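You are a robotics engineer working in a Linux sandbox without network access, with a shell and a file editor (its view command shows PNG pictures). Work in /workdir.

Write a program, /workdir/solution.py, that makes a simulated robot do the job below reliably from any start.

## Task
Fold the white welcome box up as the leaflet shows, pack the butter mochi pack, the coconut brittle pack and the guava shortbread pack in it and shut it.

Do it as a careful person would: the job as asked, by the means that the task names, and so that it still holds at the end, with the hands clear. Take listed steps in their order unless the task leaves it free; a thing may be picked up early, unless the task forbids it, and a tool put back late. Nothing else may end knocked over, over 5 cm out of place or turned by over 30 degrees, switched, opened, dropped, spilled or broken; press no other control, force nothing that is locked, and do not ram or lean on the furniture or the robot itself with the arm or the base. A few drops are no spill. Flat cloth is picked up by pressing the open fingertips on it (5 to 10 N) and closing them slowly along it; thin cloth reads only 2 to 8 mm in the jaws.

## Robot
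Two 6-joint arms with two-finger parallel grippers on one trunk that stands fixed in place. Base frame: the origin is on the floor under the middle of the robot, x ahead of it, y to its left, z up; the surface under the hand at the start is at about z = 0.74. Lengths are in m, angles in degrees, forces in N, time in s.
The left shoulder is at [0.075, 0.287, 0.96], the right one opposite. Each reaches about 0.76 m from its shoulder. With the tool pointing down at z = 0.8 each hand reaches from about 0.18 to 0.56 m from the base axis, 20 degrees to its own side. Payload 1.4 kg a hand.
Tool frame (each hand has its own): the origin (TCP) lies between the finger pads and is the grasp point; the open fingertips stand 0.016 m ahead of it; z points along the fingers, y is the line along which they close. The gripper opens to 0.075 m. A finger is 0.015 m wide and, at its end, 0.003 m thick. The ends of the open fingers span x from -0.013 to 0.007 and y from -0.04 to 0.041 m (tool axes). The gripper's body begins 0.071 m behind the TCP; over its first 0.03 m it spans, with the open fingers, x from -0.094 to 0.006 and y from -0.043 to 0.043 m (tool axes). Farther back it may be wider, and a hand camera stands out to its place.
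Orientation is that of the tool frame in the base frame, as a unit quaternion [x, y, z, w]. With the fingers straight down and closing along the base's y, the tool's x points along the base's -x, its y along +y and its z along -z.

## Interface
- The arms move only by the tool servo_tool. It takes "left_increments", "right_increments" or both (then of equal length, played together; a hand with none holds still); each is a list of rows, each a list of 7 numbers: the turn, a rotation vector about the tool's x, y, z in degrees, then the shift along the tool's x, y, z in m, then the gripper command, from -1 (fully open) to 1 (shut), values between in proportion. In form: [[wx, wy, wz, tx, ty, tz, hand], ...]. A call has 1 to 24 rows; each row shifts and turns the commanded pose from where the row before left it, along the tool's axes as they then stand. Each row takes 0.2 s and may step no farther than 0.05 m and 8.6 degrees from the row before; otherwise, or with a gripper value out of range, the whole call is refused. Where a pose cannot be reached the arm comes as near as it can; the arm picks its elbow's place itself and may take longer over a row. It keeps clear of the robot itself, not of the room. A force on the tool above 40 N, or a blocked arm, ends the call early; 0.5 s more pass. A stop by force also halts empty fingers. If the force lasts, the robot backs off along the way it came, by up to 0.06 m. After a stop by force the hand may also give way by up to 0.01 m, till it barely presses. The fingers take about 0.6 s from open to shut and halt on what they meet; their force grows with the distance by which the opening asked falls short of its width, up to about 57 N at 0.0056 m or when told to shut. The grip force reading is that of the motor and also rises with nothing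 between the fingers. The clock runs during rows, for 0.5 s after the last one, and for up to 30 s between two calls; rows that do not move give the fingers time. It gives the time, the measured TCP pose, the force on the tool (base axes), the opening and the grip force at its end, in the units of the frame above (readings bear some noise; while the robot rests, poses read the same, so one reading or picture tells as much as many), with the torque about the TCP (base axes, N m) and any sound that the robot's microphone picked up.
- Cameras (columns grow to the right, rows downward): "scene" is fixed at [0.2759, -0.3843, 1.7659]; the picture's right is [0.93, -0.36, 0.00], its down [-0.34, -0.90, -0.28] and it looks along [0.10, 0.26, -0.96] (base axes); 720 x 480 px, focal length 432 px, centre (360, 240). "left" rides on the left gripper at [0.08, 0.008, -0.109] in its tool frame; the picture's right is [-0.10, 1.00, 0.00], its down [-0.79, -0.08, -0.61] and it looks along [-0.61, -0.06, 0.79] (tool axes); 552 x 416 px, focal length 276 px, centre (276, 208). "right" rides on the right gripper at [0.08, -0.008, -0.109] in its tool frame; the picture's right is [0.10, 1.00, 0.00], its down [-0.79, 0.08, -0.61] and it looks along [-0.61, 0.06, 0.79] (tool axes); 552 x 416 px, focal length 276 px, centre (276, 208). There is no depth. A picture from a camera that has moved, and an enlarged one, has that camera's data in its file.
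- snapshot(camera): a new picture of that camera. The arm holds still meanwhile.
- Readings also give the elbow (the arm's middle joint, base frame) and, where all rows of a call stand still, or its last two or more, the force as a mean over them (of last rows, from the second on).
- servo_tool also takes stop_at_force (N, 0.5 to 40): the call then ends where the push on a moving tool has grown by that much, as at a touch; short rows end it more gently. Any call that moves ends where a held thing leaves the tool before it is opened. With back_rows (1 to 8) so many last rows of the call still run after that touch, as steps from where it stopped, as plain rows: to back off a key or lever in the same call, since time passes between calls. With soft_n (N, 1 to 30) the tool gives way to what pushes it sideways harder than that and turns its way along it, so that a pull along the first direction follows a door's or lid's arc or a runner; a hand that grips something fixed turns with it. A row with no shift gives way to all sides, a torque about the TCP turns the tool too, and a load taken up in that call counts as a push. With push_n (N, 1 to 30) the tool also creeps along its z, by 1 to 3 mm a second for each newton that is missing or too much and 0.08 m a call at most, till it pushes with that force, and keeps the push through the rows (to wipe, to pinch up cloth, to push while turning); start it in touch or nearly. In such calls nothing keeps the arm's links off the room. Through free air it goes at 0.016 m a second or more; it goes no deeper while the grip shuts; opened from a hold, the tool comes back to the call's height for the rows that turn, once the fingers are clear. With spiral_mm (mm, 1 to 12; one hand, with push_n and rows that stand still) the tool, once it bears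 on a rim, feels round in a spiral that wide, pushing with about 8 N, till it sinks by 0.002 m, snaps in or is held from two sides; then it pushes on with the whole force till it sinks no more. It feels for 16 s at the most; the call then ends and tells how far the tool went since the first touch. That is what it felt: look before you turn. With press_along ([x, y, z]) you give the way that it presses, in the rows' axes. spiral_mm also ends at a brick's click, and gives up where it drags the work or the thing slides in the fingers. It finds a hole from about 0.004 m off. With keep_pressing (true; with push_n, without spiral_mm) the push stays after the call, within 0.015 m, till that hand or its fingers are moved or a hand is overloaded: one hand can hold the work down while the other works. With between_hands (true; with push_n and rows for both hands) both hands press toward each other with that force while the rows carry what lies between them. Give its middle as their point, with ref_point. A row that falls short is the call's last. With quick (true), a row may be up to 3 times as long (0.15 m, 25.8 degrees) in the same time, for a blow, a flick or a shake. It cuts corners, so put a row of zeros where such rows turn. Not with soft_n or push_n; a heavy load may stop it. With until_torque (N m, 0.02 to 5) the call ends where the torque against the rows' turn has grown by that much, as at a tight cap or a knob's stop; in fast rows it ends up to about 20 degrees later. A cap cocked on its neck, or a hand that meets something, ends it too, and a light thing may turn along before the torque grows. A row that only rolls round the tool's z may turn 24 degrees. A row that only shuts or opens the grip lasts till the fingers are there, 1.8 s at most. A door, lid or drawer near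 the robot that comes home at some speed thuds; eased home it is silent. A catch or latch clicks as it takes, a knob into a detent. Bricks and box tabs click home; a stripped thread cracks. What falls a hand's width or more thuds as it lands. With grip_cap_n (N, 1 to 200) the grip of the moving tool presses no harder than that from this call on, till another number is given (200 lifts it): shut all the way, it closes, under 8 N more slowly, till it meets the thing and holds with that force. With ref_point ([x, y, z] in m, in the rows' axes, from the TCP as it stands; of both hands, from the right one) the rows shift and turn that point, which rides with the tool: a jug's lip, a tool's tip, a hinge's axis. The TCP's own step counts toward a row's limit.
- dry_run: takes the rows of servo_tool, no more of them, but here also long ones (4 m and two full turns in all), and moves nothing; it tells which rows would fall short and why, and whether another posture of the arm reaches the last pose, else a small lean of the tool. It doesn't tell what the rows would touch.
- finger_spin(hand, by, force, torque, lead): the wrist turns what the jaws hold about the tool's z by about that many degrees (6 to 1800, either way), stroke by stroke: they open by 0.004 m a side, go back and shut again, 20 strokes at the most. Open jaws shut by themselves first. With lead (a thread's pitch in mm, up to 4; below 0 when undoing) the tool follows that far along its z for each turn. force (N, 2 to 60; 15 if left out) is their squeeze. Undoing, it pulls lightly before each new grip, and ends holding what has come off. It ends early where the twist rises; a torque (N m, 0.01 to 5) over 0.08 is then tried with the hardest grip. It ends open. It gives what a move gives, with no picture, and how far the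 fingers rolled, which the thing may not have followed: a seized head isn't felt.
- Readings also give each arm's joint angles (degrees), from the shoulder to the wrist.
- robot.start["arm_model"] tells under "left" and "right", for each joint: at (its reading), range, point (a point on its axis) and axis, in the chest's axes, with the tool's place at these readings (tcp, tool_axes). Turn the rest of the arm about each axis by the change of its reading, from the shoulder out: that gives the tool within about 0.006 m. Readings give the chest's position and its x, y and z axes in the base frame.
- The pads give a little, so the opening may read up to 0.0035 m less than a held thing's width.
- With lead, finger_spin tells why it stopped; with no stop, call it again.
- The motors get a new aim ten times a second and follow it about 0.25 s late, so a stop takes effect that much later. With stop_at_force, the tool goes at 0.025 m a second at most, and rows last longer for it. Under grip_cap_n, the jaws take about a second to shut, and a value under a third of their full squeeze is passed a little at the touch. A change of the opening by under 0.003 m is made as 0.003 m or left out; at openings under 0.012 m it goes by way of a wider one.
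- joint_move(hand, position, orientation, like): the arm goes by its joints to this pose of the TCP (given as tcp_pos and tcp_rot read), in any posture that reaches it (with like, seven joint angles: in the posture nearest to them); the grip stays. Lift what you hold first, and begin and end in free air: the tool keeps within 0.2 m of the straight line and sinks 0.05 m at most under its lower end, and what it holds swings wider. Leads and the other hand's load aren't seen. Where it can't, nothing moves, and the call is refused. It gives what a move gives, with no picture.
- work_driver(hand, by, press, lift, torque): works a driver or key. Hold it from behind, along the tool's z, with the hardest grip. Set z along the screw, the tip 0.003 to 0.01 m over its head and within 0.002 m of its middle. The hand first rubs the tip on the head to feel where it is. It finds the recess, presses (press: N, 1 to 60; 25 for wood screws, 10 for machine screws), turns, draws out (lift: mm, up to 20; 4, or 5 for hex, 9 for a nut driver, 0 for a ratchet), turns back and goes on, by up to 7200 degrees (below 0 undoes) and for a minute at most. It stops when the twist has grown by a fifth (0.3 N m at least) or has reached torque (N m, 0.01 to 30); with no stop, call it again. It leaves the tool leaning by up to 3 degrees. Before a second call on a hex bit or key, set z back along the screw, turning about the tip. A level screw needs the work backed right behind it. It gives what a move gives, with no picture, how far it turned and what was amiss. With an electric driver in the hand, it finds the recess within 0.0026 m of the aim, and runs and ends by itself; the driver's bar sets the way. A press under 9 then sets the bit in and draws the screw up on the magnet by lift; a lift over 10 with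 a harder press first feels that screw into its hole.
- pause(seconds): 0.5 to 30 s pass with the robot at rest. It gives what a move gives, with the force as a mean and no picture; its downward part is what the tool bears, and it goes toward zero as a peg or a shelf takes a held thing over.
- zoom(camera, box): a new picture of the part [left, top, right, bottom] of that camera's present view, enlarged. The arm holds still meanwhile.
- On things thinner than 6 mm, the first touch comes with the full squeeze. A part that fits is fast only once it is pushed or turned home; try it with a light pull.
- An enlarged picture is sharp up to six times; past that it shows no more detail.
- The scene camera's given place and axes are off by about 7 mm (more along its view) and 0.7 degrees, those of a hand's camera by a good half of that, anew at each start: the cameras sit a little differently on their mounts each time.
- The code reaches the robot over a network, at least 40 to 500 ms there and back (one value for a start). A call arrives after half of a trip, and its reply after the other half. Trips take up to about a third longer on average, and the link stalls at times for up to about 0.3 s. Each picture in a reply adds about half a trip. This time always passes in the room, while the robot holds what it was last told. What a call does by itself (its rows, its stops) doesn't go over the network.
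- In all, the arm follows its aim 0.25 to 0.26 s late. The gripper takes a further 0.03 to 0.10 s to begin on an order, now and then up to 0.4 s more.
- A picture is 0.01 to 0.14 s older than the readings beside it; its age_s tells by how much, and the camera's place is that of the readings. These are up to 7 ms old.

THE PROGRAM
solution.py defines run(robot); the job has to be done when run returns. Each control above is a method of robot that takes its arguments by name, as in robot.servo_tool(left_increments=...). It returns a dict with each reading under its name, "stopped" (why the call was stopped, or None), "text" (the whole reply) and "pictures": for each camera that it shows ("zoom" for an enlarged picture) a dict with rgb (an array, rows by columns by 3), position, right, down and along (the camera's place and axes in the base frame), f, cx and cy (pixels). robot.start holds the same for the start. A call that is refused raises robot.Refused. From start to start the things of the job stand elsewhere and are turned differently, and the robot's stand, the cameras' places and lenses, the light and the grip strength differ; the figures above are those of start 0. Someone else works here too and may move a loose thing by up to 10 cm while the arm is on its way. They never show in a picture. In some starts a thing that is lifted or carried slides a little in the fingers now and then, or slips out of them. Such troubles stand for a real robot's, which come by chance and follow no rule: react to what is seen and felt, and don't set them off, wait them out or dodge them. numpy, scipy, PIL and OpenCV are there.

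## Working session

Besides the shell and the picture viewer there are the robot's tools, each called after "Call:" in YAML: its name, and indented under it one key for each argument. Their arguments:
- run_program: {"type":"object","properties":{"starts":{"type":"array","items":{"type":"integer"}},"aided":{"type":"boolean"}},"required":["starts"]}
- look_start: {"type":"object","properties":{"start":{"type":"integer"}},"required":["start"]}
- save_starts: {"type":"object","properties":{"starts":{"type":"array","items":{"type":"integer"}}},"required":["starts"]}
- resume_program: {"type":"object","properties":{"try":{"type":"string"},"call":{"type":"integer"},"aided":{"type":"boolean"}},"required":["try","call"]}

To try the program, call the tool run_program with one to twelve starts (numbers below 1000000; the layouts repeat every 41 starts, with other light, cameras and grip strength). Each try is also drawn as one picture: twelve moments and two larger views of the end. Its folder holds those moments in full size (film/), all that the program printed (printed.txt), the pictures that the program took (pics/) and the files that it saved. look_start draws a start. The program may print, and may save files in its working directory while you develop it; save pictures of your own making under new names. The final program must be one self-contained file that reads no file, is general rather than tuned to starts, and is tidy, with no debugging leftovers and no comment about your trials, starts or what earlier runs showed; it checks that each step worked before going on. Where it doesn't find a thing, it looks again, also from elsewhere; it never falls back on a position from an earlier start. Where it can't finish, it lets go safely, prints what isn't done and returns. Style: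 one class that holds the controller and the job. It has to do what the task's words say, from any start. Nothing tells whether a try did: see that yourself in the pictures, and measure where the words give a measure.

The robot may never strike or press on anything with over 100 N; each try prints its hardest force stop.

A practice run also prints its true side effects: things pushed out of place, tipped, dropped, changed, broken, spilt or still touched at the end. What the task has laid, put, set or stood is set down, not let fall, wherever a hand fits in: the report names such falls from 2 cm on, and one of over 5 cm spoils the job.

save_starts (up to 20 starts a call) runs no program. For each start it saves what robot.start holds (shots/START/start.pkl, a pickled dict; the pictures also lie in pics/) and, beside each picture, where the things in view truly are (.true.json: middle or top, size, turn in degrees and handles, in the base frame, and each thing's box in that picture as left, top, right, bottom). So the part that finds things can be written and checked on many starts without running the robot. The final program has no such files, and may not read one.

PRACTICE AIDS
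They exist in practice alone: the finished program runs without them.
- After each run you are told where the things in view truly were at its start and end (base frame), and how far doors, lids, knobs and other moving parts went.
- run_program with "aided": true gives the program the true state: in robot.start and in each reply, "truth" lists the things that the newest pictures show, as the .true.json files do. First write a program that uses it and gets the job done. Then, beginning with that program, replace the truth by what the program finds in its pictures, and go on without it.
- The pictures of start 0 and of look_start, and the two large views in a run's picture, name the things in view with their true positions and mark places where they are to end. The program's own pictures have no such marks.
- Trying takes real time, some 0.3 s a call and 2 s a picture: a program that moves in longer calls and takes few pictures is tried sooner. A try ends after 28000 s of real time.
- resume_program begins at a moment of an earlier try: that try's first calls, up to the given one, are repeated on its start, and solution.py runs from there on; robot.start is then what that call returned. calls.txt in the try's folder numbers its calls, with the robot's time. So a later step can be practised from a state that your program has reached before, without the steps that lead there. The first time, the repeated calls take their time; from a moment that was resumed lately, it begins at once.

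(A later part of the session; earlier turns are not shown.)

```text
truly, at the start (base frame, m): white welcome box middle [0.404, -0.141, 0.741], turned 162.0 degrees; butter mochi pack middle [0.291, 0.138, 0.751], turned -169.0 degrees; white welcome box inside top [0.403, -0.143, 0.743], turned 162.0 degrees; coconut brittle pack middle [0.516, 0.181, 0.749], turned 11.0 degrees; guava shortbread pack middle [0.406, 0.194, 0.75], turned 109.0 degrees; white welcome box right side middle [0.298, -0.108, 0.741], turned to 0.0 degrees (shut 90.0, open 0.0); white welcome box right back ear middle [0.263, -0.217, 0.741], turned to 0.0 degrees (shut 90.0, open 0.0); white welcome box right front ear middle [0.334, 0.004, 0.741], turned to -0.0 degrees (shut 90.0, open 0.0); white welcome box back wall middle [0.368, -0.252, 0.741], turned to -0.0 degrees (shut 90.0, open 0.0); white welcome box front wall middle [0.439, -0.031, 0.741], turned to -0.0 degrees (shut 90.0, open 0.0); white welcome box inner wall middle [0.455, 0.021, 0.741], turned to 0.0 degrees (shut 90.0, open 0.0); white welcome box wall top middle [0.447, -0.005, 0.741], turned to -0.0 degrees (shut 90.0, open 0.0); white welcome box left side middle [0.509, -0.175, 0.741], turned to 0.0 degrees (shut 90.0, open 0.0); white welcome box right lid wing middle [0.238, -0.329, 0.741], turned to 0.0 degrees (shut 90.0, open 0.0); white welcome box left back ear middle [0.474, -0.285, 0.741], turned to 0.0 degrees (shut 90.0, open 0.0); white welcome box lid middle [0.335, -0.357, 0.741], turned to 0.0 degrees (shut 90.0, open 0.0)
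truly, at the end (base frame, m): white welcome box middle [0.428, -0.092, 0.741], turned 174.0 degrees; butter mochi pack middle [0.442, -0.049, 0.754], turned 85.0 degrees; coconut brittle pack middle [0.435, -0.099, 0.752], turned 85.0 degrees; guava shortbread pack middle [0.431, -0.151, 0.753], turned 86.0 degrees; white welcome box right back ear middle [0.361, -0.174, 0.765], turned to 89.5 degrees (shut 90.0, open 0.0); red syrup bottle middle [0.51, -0.565, 0.803], turned -94.0 degrees; white welcome box back wall middle [0.419, -0.184, 0.766], turned to 87.3 degrees (shut 90.0, open 0.0); blue syrup bottle middle [0.51, -0.647, 0.803], turned -87.0 degrees; white welcome box left back ear middle [0.479, -0.186, 0.765], turned to 89.4 degrees (shut 90.0, open 0.0); white welcome box right lid wing middle [0.348, -0.088, 0.771], turned to 94.4 degrees (shut 90.0, open 0.0); white welcome box right side middle [0.343, -0.083, 0.766], turned to 91.6 degrees (shut 90.0, open 0.0); white welcome box lid middle [0.427, -0.099, 0.79], turned to 92.4 degrees (shut 90.0, open 0.0); yellow syrup bottle middle [0.51, -0.729, 0.803], turned -84.0 degrees
truly, parts that move: white welcome box right side turns from 90 (shut) to 0 (open) degrees: 0 at the start, 0 to 160.7 on the way, 91.6 at the end; white welcome box right back ear turns from 90 (shut) to 0 (open) degrees: 0 at the start, -77.9 to 156.5 on the way, 89.5 at the end; white welcome box right front ear turns from 90 (shut) to 0 (open) degrees: -0 at the start, -78 to 153.7 on the way, 89.6 at the end; white welcome box back wall turns from 90 (shut) to 0 (open) degrees: -0 at the start, -0.3 to 90.6 on the way, 87.3 at the end; white welcome box front wall turns from 90 (shut) to 0 (open) degrees: -0 at the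 start, -0 to 90.8 on the way, 89.4 at the end; white welcome box inner wall turns from 90 (shut) to 0 (open) degrees: 0 at the start, 0 to 109.7 on the way, 85.3 at the end; white welcome box wall top turns from 90 (shut) to 0 (open) degrees: -0 at the start, -0.1 to 97.8 on the way, 93.8 at the end; white welcome box left side turns from 90 (shut) to 0 (open) degrees: 0 at the start, 0 to 158.7 on the way, 90 at the end
find_blank@4 calibrate@40 fold_sides@284 square_sides@389 fold_ears@493 reach_under@520 roll_front@593 pack@736 fold_flap@811 fold_wings@1069 shut@1162
 [1162] t1716 [0.428, -0.092] 174.0  bw=87 fw=89 iw=85 lbe=89 lfe=90 llw=93 ls=90 l=92 lf=87 rbe=90 rfe=90 rlw=94 rs=92 wt=94

start 7: the program ran to its end; ended at 832 s after 474 calls; force stops 1, the hardest at 42 N; side effects: wb box is still touched; picture: runs/100_start7/film.png
truly, at the start (base frame, m): white welcome box middle [0.433, -0.182, 0.741], turned -157.0 degrees; butter mochi pack middle [0.389, 0.157, 0.751], turned 85.0 degrees; white welcome box inside top [0.433, -0.183, 0.743], turned -157.0 degrees; coconut brittle pack middle [0.534, 0.199, 0.749], turned -95.0 degrees; guava shortbread pack middle [0.563, 0.099, 0.75], turned 105.0 degrees; white welcome box right front ear middle [0.285, -0.116, 0.741], turned to -0.0 degrees (shut 90.0, open 0.0); white welcome box front wall middle [0.388, -0.075, 0.741], turned to -0.0 degrees (shut 90.0, open 0.0); white welcome box wall top middle [0.377, -0.05, 0.741], turned to -0.0 degrees (shut 90.0, open 0.0); white welcome box right side middle [0.331, -0.225, 0.741], turned to 0.0 degrees (shut 90.0, open 0.0); white welcome box inner wall middle [0.367, -0.025, 0.741], turned to 0.0 degrees (shut 90.0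, open 0.0); white welcome box left front ear middle [0.489, -0.03, 0.741], turned to -0.0 degrees (shut 90.0, open 0.0); white welcome box right back ear middle [0.376, -0.331, 0.741], turned to 0.0 degrees (shut 90.0, open 0.0); white welcome box left side middle [0.535, -0.139, 0.741], turned to 0.0 degrees (shut 90.0, open 0.0); white welcome box back wall middle [0.478, -0.288, 0.741], turned to -0.0 degrees (shut 90.0, open 0.0); white welcome box left back ear middle [0.579, -0.245, 0.741], turned to 0.0 degrees (shut 90.0, open 0.0); white welcome box right lid wing middle [0.429, -0.432, 0.741], turned to 0.0 degrees (shut 90.0, open 0.0)
truly, at the end (base frame, m): white welcome box middle [0.414, -0.165, 0.741], turned -176.0 degrees; butter mochi pack middle [0.389, 0.157, 0.751], turned 85.0 degrees; white welcome box inside top [0.414, -0.166, 0.743], turned -176.0 degrees; coconut brittle pack middle [0.534, 0.199, 0.749], turned -95.0 degrees; guava shortbread pack middle [0.563, 0.099, 0.75], turned 105.0 degrees; white welcome box right side middle [0.327, -0.17, 0.766], turned to 87.5 degrees (shut 90.0, open 0.0); white welcome box front wall middle [0.407, -0.049, 0.742], turned to 0.6 degrees (shut 90.0, open 0.0); white welcome box right front ear middle [0.304, -0.059, 0.765], turned to -34.0 degrees (shut 90.0, open 0.0); white welcome box wall top middle [0.405, -0.022, 0.742], turned to -0.0 degrees (shut 90.0, open 0.0); white welcome box right back ear middle [0.359, -0.255, 0.767], turned to 92.4 degrees (shut 90.0, open 0.0); white welcome box inner wall middle [0.404, 0.005, 0.742], turned to -0.0 degrees (shut 90.0, open 0.0); white welcome box left side middle [0.5, -0.159, 0.766], turned to 91.9 degrees (shut 90.0, open 0.0); white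 welcome box left front ear middle [0.513, -0.049, 0.766], turned to -44.3 degrees (shut 90.0, open 0.0); white welcome box back wall middle [0.422, -0.28, 0.742], turned to 0.0 degrees (shut 90.0, open 0.0); white welcome box left back ear middle [0.482, -0.26, 0.765], turned to 65.3 degrees (shut 90.0, open 0.0); white welcome box lid middle [0.429, -0.39, 0.742], turned to -0.0 degrees (shut 90.0, open 0.0)
truly, parts that move: white welcome box right front ear turns from 90 (shut) to 0 (open) degrees: -0 at the start, -67.6 to -0 on the way, -34 at the end; white welcome box front wall turns from 90 (shut) to 0 (open) degrees: -0 at the start, -0 to 1.6 on the way, 0.6 at the end; white welcome box wall top turns from 90 (shut) to 0 (open) degrees: -0 at the start, -0 to -0 on the way, -0 at the end; white welcome box right side turns from 90 (shut) to 0 (open) degrees: 0 at the start, 0 to 157.5 on the way, 87.5 at the end; white welcome box inner wall turns from 90 (shut) to 0 (open) degrees: 0 at the start, 0 to 0 on the way, -0 at the end; white welcome box left front ear turns from 90 (shut) to 0 (open) degrees: -0 at the start, -78.9 to 0.4 on the way, -44.3 at the end; white welcome box right back ear turns from 90 (shut) to 0 (open) degrees: 0 at the start, -67.5 to 160.6 on the way, 92.4 at the end; white welcome box left side turns from 90 (shut) to 0 (open) degrees: 0 at the start, 0 to 161.1 on the way, 91.9 at the end
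find_blank@4 calibrate@42 fold_sides@309 square_sides@421 FAIL the box is not to be made out
 [474] t831 [0.414, -0.165] -176.0  lbe=65 lfe=-44 ls=92 rbe=92 rfe=-34 rs=88

start 9: the program ran to its end; ended at 1741 s after 1159 calls; force stops 0; side effects: none; picture: runs/100_start9/film.png
truly, at the start (base frame, m): white welcome box middle [0.467, -0.248, 0.741], turned 146.0 degrees; butter mochi pack middle [0.394, 0.123, 0.751], turned -70.0 degrees; white welcome box inside top [0.466, -0.249, 0.743], turned 146.0 degrees; coconut brittle pack middle [0.563, 0.129, 0.749], turned -93.0 degrees; guava shortbread pack middle [0.549, 0.024, 0.75], turned -109.0 degrees; white welcome box right side middle [0.375, -0.186, 0.741], turned to 0.0 degrees (shut 90.0, open 0.0); white welcome box right back ear middle [0.311, -0.283, 0.741], turned to 0.0 degrees (shut 90.0, open 0.0); white welcome box right front ear middle [0.44, -0.089, 0.741], turned to -0.0 degrees (shut 90.0, open 0.0); white welcome box back wall middle [0.403, -0.344, 0.741], turned to -0.0 degrees (shut 90.0, open 0.0); white welcome box front wall middle [0.531, -0.151, 0.741], turned to -0.0 degrees (shut 90.0, open 0.0); white welcome box right lid wing middle [0.256, -0.383, 0.741], turned to 0.0 degrees (shut 90.0, open 0.0); white welcome box wall top middle [0.546, -0.128, 0.741], turned to -0.0 degrees (shut 90.0, open 0.0); white welcome box inner wall middle [0.561, -0.106, 0.741], turned to 0.0 degrees (shut 90.0, open 0.0); white welcome box lid middle [0.342, -0.436, 0.741], turned to 0.0 degrees (shut 90.0, open 0.0); white welcome box left side middle [0.559, -0.309, 0.741], turned to 0.0 degrees (shut 90.0, open 0.0); white welcome box left back ear middle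 [0.495, -0.405, 0.741], turned to 0.0 degrees (shut 90.0, open 0.0)
truly, at the end (base frame, m): white welcome box middle [0.435, -0.132, 0.741], turned 179.0 degrees; butter mochi pack middle [0.443, -0.091, 0.754], turned -93.0 degrees; white welcome box inside top [0.435, -0.134, 0.743], turned 179.0 degrees; coconut brittle pack middle [0.441, -0.141, 0.752], turned -92.0 degrees; guava shortbread pack middle [0.439, -0.193, 0.753], turned -92.0 degrees; white welcome box right back ear middle [0.374, -0.22, 0.766], turned to 89.4 degrees (shut 90.0, open 0.0); white welcome box back wall middle [0.433, -0.225, 0.766], turned to 87.4 degrees (shut 90.0, open 0.0); white welcome box right lid wing middle [0.355, -0.135, 0.77], turned to 96.7 degrees (shut 90.0, open 0.0); white welcome box right side middle [0.349, -0.131, 0.766], turned to 89.6 degrees (shut 90.0, open 0.0); white welcome box left back ear middle [0.493, -0.222, 0.765], turned to 89.4 degrees (shut 90.0, open 0.0); white welcome box lid middle [0.435, -0.139, 0.789], turned to 93.1 degrees (shut 90.0, open 0.0); red syrup bottle middle [0.56, -0.665, 0.803], turned -94.0 degrees; white welcome box left lid wing middle [0.517, -0.138, 0.77], turned to 90.7 degrees (shut 90.0, open 0.0)
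truly, parts that move: white welcome box right side turns from 90 (shut) to 0 (open) degrees: 0 at the start, 0 to 160.9 on the way, 89.6 at the end; white welcome box right back ear turns from 90 (shut) to 0 (open) degrees: 0 at the start, -78.5 to 158 on the way, 89.4 at the end; white welcome box right front ear turns from 90 (shut) to 0 (open) degrees: -0 at the start, -78.6 to 154.5 on the way, 89.6 at the end; white welcome box back wall turns from 90 (shut) to 0 (open) degrees: -0 at the start, -0.1 to 90.5 on the way, 87.4 at the end; white welcome box front wall turns from 90 (shut) to 0 (open) degrees: -0 at the start, -0 to 90.6 on the way, 89.4 at the end; white welcome box right lid wing turns from 90 (shut) to 0 (open) degrees: 0 at the start, 0 to 170 on the way, 96.7 at the end; white welcome box wall top turns from 90 (shut) to 0 (open) degrees: -0 at the start, -0 to 97.6 on the way, 92.4 at the end; white welcome box inner wall turns from 90 (shut) to 0 (open) degrees: 0 at the start, 0 to 109.9 on the way, 86.8 at the end
find_blank@4 calibrate@37 fold_sides@298 square_sides@388 fold_ears@491 reach_under@518 roll_front@591 pack@725 fold_flap@801 fold_wings@1065 shut@1159
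 [1159] t1741 [0.435, -0.132] 179.0  bw=87 fw=89 iw=87 lbe=89 lfe=90 llw=91 ls=90 l=93 lf=86 rbe=89 rfe=90 rlw=97 rs=90 wt=92

start 11: the program ran to its end; ended at 902 s after 570 calls; force stops 6, the hardest at 44 N; side effects: wb box is still touched; picture: runs/100_start11/film.png
truly, at the start (base frame, m): white welcome box middle [0.452, -0.168, 0.741], turned 175.0 degrees; butter mochi pack middle [0.276, 0.094, 0.751], turned 176.0 degrees; white welcome box inside top [0.452, -0.17, 0.743], turned 175.0 degrees; coconut brittle pack middle [0.421, 0.2, 0.749], turned 88.0 degrees; guava shortbread pack middle [0.383, 0.111, 0.75], turned -101.0 degrees; white welcome box right front ear middle [0.351, -0.042, 0.741], turned to -0.0 degrees (shut 90.0, open 0.0); white welcome box right side middle [0.341, -0.16, 0.741], turned to 0.0 degrees (shut 90.0, open 0.0); white welcome box inner wall middle [0.465, 0.001, 0.741], turned to 0.0 degrees (shut 90.0, open 0.0); white welcome box wall top middle [0.463, -0.026, 0.741], turned to -0.0 degrees (shut 90.0, open 0.0); white welcome box right back ear middle [0.333, -0.274, 0.741], turned to 0.0 degrees (shut 90.0, open 0.0); white welcome box front wall middle [0.461, -0.053, 0.741], turned to -0.0 degrees (shut 90.0, open 0.0); white welcome box back wall middle [0.443, -0.284, 0.741], turned to -0.0 degrees (shut 90.0, open 0.0); white welcome box right lid wing middle [0.333, -0.389, 0.741], turned to 0.0 degrees (shut 90.0, open 0.0); white welcome box left front ear middle [0.571, -0.06, 0.741], turned to -0.0 degrees (shut 90.0, open 0.0); white welcome box left side middle [0.562, -0.177, 0.741], turned to 0.0 degrees (shut 90.0, open 0.0); white welcome box lid middle [0.434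, -0.394, 0.741], turned to 0.0 degrees (shut 90.0, open 0.0)
truly, at the end (base frame, m): white welcome box middle [0.428, -0.184, 0.741], turned 174.0 degrees; butter mochi pack middle [0.276, 0.094, 0.751], turned 176.0 degrees; white welcome box inside top [0.427, -0.186, 0.743], turned 174.0 degrees; coconut brittle pack middle [0.421, 0.2, 0.749], turned 88.0 degrees; guava shortbread pack middle [0.383, 0.111, 0.75], turned -101.0 degrees; white welcome box right back ear middle [0.356, -0.263, 0.768], turned to 93.6 degrees (shut 90.0, open 0.0); white welcome box right side middle [0.339, -0.174, 0.766], turned to 84.4 degrees (shut 90.0, open 0.0); white welcome box left back ear middle [0.477, -0.277, 0.765], turned to 92.1 degrees (shut 90.0, open 0.0); white welcome box back wall middle [0.415, -0.299, 0.741], turned to -0.0 degrees (shut 90.0, open 0.0); white welcome box left side middle [0.513, -0.194, 0.766], turned to 91.1 degrees (shut 90.0, open 0.0); white welcome box right front ear middle [0.378, -0.085, 0.768], turned to 80.7 degrees (shut 90.0, open 0.0); white welcome box left front ear middle [0.497, -0.092, 0.765], turned to 68.2 degrees (shut 90.0, open 0.0); white welcome box front wall middle [0.44, -0.069, 0.742], turned to 0.0 degrees (shut 90.0, open 0.0); white welcome box wall top middle [0.444, -0.042, 0.742], turned to -0.0 degrees (shut 90.0, open 0.0); white welcome box inner wall middle [0.447, -0.015, 0.742], turned to -0.0 degrees (shut 90.0, open 0.0); white welcome box lid middle [0.402, -0.409, 0.741], turned to 0.0 degrees (shut 90.0, open 0.0)
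truly, parts that move: white welcome box right front ear turns from 90 (shut) to 0 (open) degrees: -0 at the start, -72.3 to 152.1 on the way, 80.7 at the end; white welcome box right side turns from 90 (shut) to 0 (open) degrees: 0 at the start, 0 to 158.9 on the way, 84.4 at the end; white welcome box inner wall turns from 90 (shut) to 0 (open) degrees: 0 at the start, 0 to 0 on the way, -0 at the end; white welcome box wall top turns from 90 (shut) to 0 (open) degrees: -0 at the start, -0 to -0 on the way, -0 at the end; white welcome box right back ear turns from 90 (shut) to 0 (open) degrees: 0 at the start, -72.3 to 161.5 on the way, 93.6 at the end; white welcome box front wall turns from 90 (shut) to 0 (open) degrees: -0 at the start, -0 to 2.3 on the way, 0 at the end; white welcome box back wall turns from 90 (shut) to 0 (open) degrees: -0 at the start, -10.9 to 0.2 on the way, -0 at the end; white welcome box right lid wing turns from 90 (shut) to 0 (open) degrees: 0 at the start, 0 to 0.1 on the way, 0.1 at the end
find_blank@4 calibrate@42 fold_sides@330 square_sides@441 FAIL the box is not to be made out
 [570] t901 [0.428, -0.184] 174.0  lbe=92 lfe=68 ls=91 rbe=94 rfe=81 rs=84

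start 12: the program ran to its end; ended at 1762 s after 1228 calls; force stops 1, the hardest at 40 N; side effects: none; picture: runs/100_start12/film.png
truly, at the start (base frame, m): white welcome box middle [0.466, -0.237, 0.741], turned 180.0 degrees; butter mochi pack middle [0.315, -0.006, 0.751], turned 147.0 degrees; white welcome box inside top [0.466, -0.239, 0.743], turned 180.0 degrees; coconut brittle pack middle [0.523, 0.09, 0.749], turned -98.0 degrees; guava shortbread pack middle [0.493, 0.006, 0.75], turned 94.0 degrees; white welcome box right side middle [0.355, -0.237, 0.741], turned to 0.0 degrees (shut 90.0, open 0.0); white welcome box right front ear middle [0.356, -0.12, 0.741], turned to -0.0 degrees (shut 90.0, open 0.0); white welcome box right back ear middle [0.355, -0.352, 0.741], turned to 0.0 degrees (shut 90.0, open 0.0); white welcome box front wall middle [0.466, -0.122, 0.741], turned to -0.0 degrees (shut 90.0, open 0.0); white welcome box wall top middle [0.466, -0.094, 0.741], turned to -0.0 degrees (shut 90.0, open 0.0); white welcome box back wall middle [0.465, -0.353, 0.741], turned to -0.0 degrees (shut 90.0, open 0.0); white welcome box inner wall middle [0.466, -0.067, 0.741], turned to 0.0 degrees (shut 90.0, open 0.0); white welcome box right lid wing middle [0.364, -0.467, 0.741], turned to 0.0 degrees (shut 90.0, open 0.0); white welcome box left side middle [0.576, -0.238, 0.741], turned to 0.0 degrees (shut 90.0, open 0.0); white welcome box left front ear middle [0.577, -0.12, 0.741], turned to -0.0 degrees (shut 90.0, open 0.0); white welcome box lid middle [0.465, -0.464, 0.741], turned to 0.0 degrees (shut 90.0, open 0.0)
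truly, at the end (base frame, m): white welcome box middle [0.433, -0.126, 0.741], turned 176.0 degrees; butter mochi pack middle [0.445, -0.084, 0.754], turned 86.0 degrees; white welcome box inside top [0.433, -0.127, 0.743], turned 176.0 degrees; coconut brittle pack middle [0.442, -0.132, 0.752], turned -94.0 degrees; guava shortbread pack middle [0.437, -0.181, 0.753], turned 86.0 degrees; white welcome box right back ear middle [0.368, -0.21, 0.765], turned to 89.5 degrees (shut 90.0, open 0.0); white welcome box back wall middle [0.427, -0.218, 0.766], turned to 87.2 degrees (shut 90.0, open 0.0); white welcome box right lid wing middle [0.353, -0.124, 0.774], turned to 95.7 degrees (shut 90.0, open 0.0); white welcome box right side middle [0.347, -0.12, 0.766], turned to 91.5 degrees (shut 90.0, open 0.0); white welcome box left back ear middle [0.486, -0.218, 0.765], turned to 89.4 degrees (shut 90.0, open 0.0); white welcome box lid middle [0.433, -0.133, 0.793], turned to 90.7 degrees (shut 90.0, open 0.0); red syrup bottle middle [0.51, -0.715, 0.803], turned -94.0 degrees; white welcome box left lid wing middle [0.512, -0.134, 0.774], turned to 96.9 degrees (shut 90.0, open 0.0)
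truly, parts that move: white welcome box right side turns from 90 (shut) to 0 (open) degrees: 0 at the start, 0 to 160.3 on the way, 91.5 at the end; white welcome box right front ear turns from 90 (shut) to 0 (open) degrees: -0 at the start, -76.9 to 151.5 on the way, 89.6 at the end; white welcome box right back ear turns from 90 (shut) to 0 (open) degrees: 0 at the start, -76.9 to 157.9 on the way, 89.5 at the end; white welcome box front wall turns from 90 (shut) to 0 (open) degrees: -0 at the start, -0.1 to 90.6 on the way, 89.4 at the end; white welcome box wall top turns from 90 (shut) to 0 (open) degrees: -0 at the start, -0 to 97.6 on the way, 93.6 at the end; white welcome box back wall turns from 90 (shut) to 0 (open) degrees: -0 at the start, -0.4 to 90.5 on the way, 87.2 at the end; white welcome box inner wall turns from 90 (shut) to 0 (open) degrees: 0 at the start, 0 to 109.8 on the way, 85.6 at the end; white welcome box right lid wing turns from 90 (shut) to 0 (open) degrees: 0 at the start, 0 to 166.8 on the way, 95.7 at the end
find_blank@4 calibrate@37 fold_sides@328 square_sides@433 fold_ears@541 reach_under@570 roll_front@657 pack@777 fold_flap@848 fold_wings@1135 shut@1228
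 [1228] t1762 [0.433, -0.126] 176.0  bw=87 fw=89 iw=86 lbe=89 lfe=90 llw=97 ls=90 l=91 lf=88 rbe=90 rfe=90 rlw=96 rs=92 wt=94

start 18: the program ran to its end; ended at 543 s after 316 calls; force stops 0; side effects: wb box is still touched; picture: runs/100_start18/film.png
truly, at the start (base frame, m): white welcome box middle [0.485, -0.26, 0.741], turned 156.0 degrees; butter mochi pack middle [0.436, 0.08, 0.751], turned -96.0 degrees; white welcome box inside top [0.484, -0.262, 0.743], turned 156.0 degrees; coconut brittle pack middle [0.638, 0.009, 0.749], turned 23.0 degrees; guava shortbread pack middle [0.444, -0.001, 0.75], turned 90.0 degrees; white welcome box right back ear middle [0.337, -0.32, 0.741], turned to 0.0 degrees (shut 90.0, open 0.0); white welcome box right side middle [0.384, -0.215, 0.741], turned to 0.0 degrees (shut 90.0, open 0.0); white welcome box right lid wing middle [0.299, -0.428, 0.741], turned to 0.0 degrees (shut 90.0, open 0.0); white welcome box back wall middle [0.437, -0.366, 0.741], turned to -0.0 degrees (shut 90.0, open 0.0); white welcome box right front ear middle [0.432, -0.108, 0.741], turned to -0.0 degrees (shut 90.0, open 0.0); white welcome box lid middle [0.392, -0.466, 0.741], turned to 0.0 degrees (shut 90.0, open 0.0); white welcome box front wall middle [0.532, -0.154, 0.741], turned to -0.0 degrees (shut 90.0, open 0.0); white welcome box wall top middle [0.543, -0.129, 0.741], turned to -0.0 degrees (shut 90.0, open 0.0); white welcome box left back ear middle [0.538, -0.41, 0.741], turned to 0.0 degrees (shut 90.0, open 0.0); white welcome box left side middle [0.586, -0.305, 0.741], turned to 0.0 degrees (shut 90.0, open 0.0); white welcome box inner wall middle [0.554, -0.105, 0.741], turned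 to 0.0 degrees (shut 90.0, open 0.0)
truly, at the end (base frame, m): white welcome box middle [0.392, -0.261, 0.741], turned 179.0 degrees; butter mochi pack middle [0.436, 0.08, 0.751], turned -96.0 degrees; white welcome box inside top [0.392, -0.263, 0.743], turned 179.0 degrees; coconut brittle pack middle [0.638, 0.009, 0.749], turned 23.0 degrees; guava shortbread pack middle [0.444, -0.001, 0.75], turned 90.0 degrees; white welcome box front wall middle [0.393, -0.145, 0.742], turned to 0.0 degrees (shut 90.0, open 0.0); white welcome box wall top middle [0.393, -0.118, 0.742], turned to -0.0 degrees (shut 90.0, open 0.0); white welcome box right side middle [0.302, -0.26, 0.765], turned to 81.5 degrees (shut 90.0, open 0.0); white welcome box left side middle [0.485, -0.262, 0.765], turned to 74.7 degrees (shut 90.0, open 0.0); white welcome box right front ear middle [0.303, -0.143, 0.765], turned to 0.1 degrees (shut 90.0, open 0.0); white welcome box left front ear middle [0.487, -0.145, 0.765], turned to -1.2 degrees (shut 90.0, open 0.0); white welcome box inner wall middle [0.394, -0.091, 0.742], turned to -0.0 degrees (shut 90.0, open 0.0); white welcome box back wall middle [0.391, -0.377, 0.741], turned to 0.0 degrees (shut 90.0, open 0.0); white welcome box right back ear middle [0.301, -0.375, 0.765], turned to 0.1 degrees (shut 90.0, open 0.0); white welcome box left back ear middle [0.484, -0.377, 0.764], turned to -1.2 degrees (shut 90.0, open 0.0); white welcome box lid middle [0.39, -0.487, 0.741], turned to -0.0 degrees (shut 90.0, open 0.0)
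truly, parts that move: white welcome box right back ear turns from 90 (shut) to 0 (open) degrees: 0 at the start, -9 to 0.1 on the way, 0.1 at the end; white welcome box right side turns from 90 (shut) to 0 (open) degrees: 0 at the start, 0 to 140.4 on the way, 81.5 at the end; white welcome box right lid wing turns from 90 (shut) to 0 (open) degrees: 0 at the start, 0 to 0 on the way, -0 at the end; white welcome box back wall turns from 90 (shut) to 0 (open) degrees: -0 at the start, -0.3 to 0.1 on the way, 0 at the end; white welcome box right front ear turns from 90 (shut) to 0 (open) degrees: -0 at the start, -8.8 to 0.1 on the way, 0.1 at the end; white welcome box lid turns from 90 (shut) to 0 (open) degrees: 0 at the start, -0.1 to 0.2 on the way, -0 at the end; white welcome box front wall turns from 90 (shut) to 0 (open) degrees: -0 at the start, -0 to 0.2 on the way, 0 at the end; white welcome box wall top turns from 90 (shut) to 0 (open) degrees: -0 at the start, -0 to -0 on the way, -0 at the end
find_blank@4 calibrate@34 fold_sides@279 FAIL the left hand found nothing under it
 [316] t543 [0.392, -0.261] 179.0  ls=75 rs=82

start 19: the program ran to its end; ended at 1668 s after 1120 calls; force stops 0; side effects: wb box lid is still touched; picture: runs/100_start19/film.png
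truly, at the start (base frame, m): white welcome box middle [0.424, -0.077, 0.741], turned -165.0 degrees; butter mochi pack middle [0.336, 0.244, 0.751], turned -109.0 degrees; white welcome box inside top [0.424, -0.079, 0.743], turned -165.0 degrees; coconut brittle pack middle [0.468, 0.259, 0.749], turned 150.0 degrees; guava shortbread pack middle [0.439, 0.164, 0.75], turned 90.0 degrees; white welcome box right front ear middle [0.287, 0.009, 0.741], turned to -0.0 degrees (shut 90.0, open 0.0); white welcome box right side middle [0.317, -0.105, 0.741], turned to 0.0 degrees (shut 90.0, open 0.0); white welcome box front wall middle [0.394, 0.035, 0.741], turned to -0.0 degrees (shut 90.0, open 0.0); white welcome box wall top middle [0.387, 0.062, 0.741], turned to -0.0 degrees (shut 90.0, open 0.0); white welcome box inner wall middle [0.381, 0.088, 0.741], turned to 0.0 degrees (shut 90.0, open 0.0); white welcome box right back ear middle [0.346, -0.216, 0.741], turned to 0.0 degrees (shut 90.0, open 0.0); white welcome box back wall middle [0.453, -0.189, 0.741], turned to -0.0 degrees (shut 90.0, open 0.0); white welcome box left front ear middle [0.501, 0.065, 0.741], turned to -0.0 degrees (shut 90.0, open 0.0); white welcome box left side middle [0.531, -0.049, 0.741], turned to 0.0 degrees (shut 90.0, open 0.0); white welcome box right lid wing middle [0.384, -0.324, 0.741], turned to 0.0 degrees (shut 90.0, open 0.0); white welcome box left back ear middle [0.56, -0.16, 0.741], turned to 0.0 degrees (shut 90.0, open 0.0)
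truly, at the end (base frame, m): white welcome box middle [0.394, -0.057, 0.741], turned 160.0 degrees; butter mochi pack middle [0.421, -0.018, 0.754], turned -112.0 degrees; white welcome box inside top [0.394, -0.059, 0.743], turned 160.0 degrees; coconut brittle pack middle [0.398, -0.068, 0.752], turned 68.0 degrees; guava shortbread pack middle [0.379, -0.118, 0.753], turned 70.0 degrees; white welcome box lid flap middle [0.377, -0.104, 0.943], turned to 73.1 degrees (shut 90.0, open 0.0); white welcome box left lid wing middle [0.443, -0.157, 0.858], turned to 94.7 degrees (shut 90.0, open 0.0); white welcome box lid middle [0.361, -0.147, 0.861], turned to 57.3 degrees (shut 90.0, open 0.0); white welcome box right lid wing middle [0.292, -0.102, 0.858], turned to 95.8 degrees (shut 90.0, open 0.0); white welcome box left back ear middle [0.42, -0.16, 0.765], turned to 90.2 degrees (shut 90.0, open 0.0); white welcome box left side middle [0.475, -0.087, 0.766], turned to 90.2 degrees (shut 90.0, open 0.0); white welcome box back wall middle [0.357, -0.158, 0.76], turned to 50.4 degrees (shut 90.0, open 0.0); white welcome box wall top middle [0.425, 0.026, 0.789], turned to 92.3 degrees (shut 90.0, open 0.0); white welcome box right back ear middle [0.308, -0.119, 0.766], turned to 90.5 degrees (shut 90.0, open 0.0); white welcome box left front ear middle [0.478, 0.006, 0.765], turned to 89.6 degrees (shut 90.0, open 0.0); white welcome box inner wall middle [0.423, 0.022, 0.766], turned to 86.8 degrees (shut 90.0, open 0.0)
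truly, parts that move: white welcome box right front ear turns from 90 (shut) to 0 (open) degrees: -0 at the start, -77.8 to 155.6 on the way, 89.6 at the end; white welcome box right side turns from 90 (shut) to 0 (open) degrees: 0 at the start, 0 to 160.6 on the way, 89.5 at the end; white welcome box front wall turns from 90 (shut) to 0 (open) degrees: -0 at the start, -0 to 90.6 on the way, 89.4 at the end; white welcome box wall top turns from 90 (shut) to 0 (open) degrees: -0 at the start, -0 to 97.5 on the way, 92.3 at the end; white welcome box inner wall turns from 90 (shut) to 0 (open) degrees: 0 at the start, 0 to 112 on the way, 86.8 at the end; white welcome box right back ear turns from 90 (shut) to 0 (open) degrees: 0 at the start, -77.8 to 156.8 on the way, 90.5 at the end; white welcome box back wall turns from 90 (shut) to 0 (open) degrees: -0 at the start, -0.6 to 90.5 on the way, 50.4 at the end; white welcome box left front ear turns from 90 (shut) to 0 (open) degrees: -0 at the start, -78.9 to 156.1 on the way, 89.6 at the end
find_blank@4 calibrate@41 fold_sides@277 square_sides@407 fold_ears@510 reach_under@539 roll_front@614 pack@723 fold_flap@796 fold_wings@1021 FAIL the box is not to be made out
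 [1120] t1667 [0.394, -0.057] 160.0  bw=50 fw=89 iw=87 lbe=90 lfe=90 llw=95 ls=90 l=57 lf=73 rbe=90 rfe=90 rlw=96 rs=90 wt=92
```

```bash
cd /workdir; ls; ls dev; ls runs | tail -30; wc -l dev/*.py
```

```text
ckpt
dev
pics
runs
shots
solution.py
start0
__pycache__
arms.py
arms_v1.py
arms_v2.py
arms_v3.py
arms_v4.py
arms_v5.py
arms_v6.py
box.py
box_v1.py
box_v2.py
box_v3.py
box_v4.py
box_v5.py
build.py
dbg.py
errs.pkl
exp_flat.py
exp_slip.py
exp_views.py
exp_wing.py
eyes.py
fake.py
final.py
fit.py
geo.py
job.py
job_v1.py
job_v2.py
kin.py
lib.py
mont.py
mosaic.npy
off.py
outline.py
reach.py
rect.py
roll.sh
runner.py
sights.pkl
stub_main.py
t_cal.py
t_cal2.py
t_cal3.py
t_cal4.py
t_col.py
t_conv.py
t_design.py
t_dry.py
t_ease.py
t_edge.py
t_first.py
t_fit.py
t_kin.py
t_lid.py
t_look.py
t_loose.py
t_merit.py
t_outline.py
t_pack.py
t_route.py
t_search.py
t_shelf.py
t_sweep.py
t_tips.py
top.py
vis.py
wingsum.sh
095_start12
095_start14
095_start16
095_start7
095_start8
096_start1
096_start12
096_start14
096_start16
096_start7
096_start8
097_start12
097_start14
097_start16
097_start7
098_start14
098_start16
099_start10
100_start0
100_start11
100_start12
100_start18
100_start19
100_start2
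100_start3
100_start4
100_start5
100_start6
100_start7
100_start9
   477 dev/arms.py
   383 dev/arms_v1.py
   430 dev/arms_v2.py
   450 dev/arms_v3.py
   472 dev/arms_v4.py
   474 dev/arms_v5.py
   477 dev/arms_v6.py
   768 dev/box.py
   348 dev/box_v1.py
   643 dev/box_v2.py
   661 dev/box_v3.py
   760 dev/box_v4.py
   768 dev/box_v5.py
    13 dev/build.py
    26 dev/dbg.py
    53 dev/exp_flat.py
    48 dev/exp_slip.py
    25 dev/exp_views.py
    25 dev/exp_wing.py
   391 dev/eyes.py
    50 dev/fake.py
  1594 dev/final.py
   172 dev/fit.py
    21 dev/geo.py
   784 dev/job.py
   642 dev/job_v1.py
   784 dev/job_v2.py
    32 dev/kin.py
   171 dev/lib.py
    10 dev/mont.py
     6 dev/off.py
    20 dev/outline.py
    28 dev/reach.py
    14 dev/rect.py
    99 dev/runner.py
     6 dev/stub_main.py
    23 dev/t_cal.py
    20 dev/t_cal2.py
    27 dev/t_cal3.py
    22 dev/t_cal4.py
    14 dev/t_col.py
    21 dev/t_conv.py
    47 dev/t_design.py
    14 dev/t_dry.py
    17 dev/t_ease.py
     7 dev/t_edge.py
    21 dev/t_first.py
    15 dev/t_fit.py
    24 dev/t_kin.py
    14 dev/t_lid.py
     8 dev/t_look.py
    19 dev/t_loose.py
     7 dev/t_merit.py
    31 dev/t_outline.py
    14 dev/t_pack.py
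     9 dev/t_route.py
     9 dev/t_search.py
    10 dev/t_shelf.py
    15 dev/t_sweep.py
    24 dev/t_tips.py
    13 dev/top.py
    51 dev/vis.py
 12621 total
```

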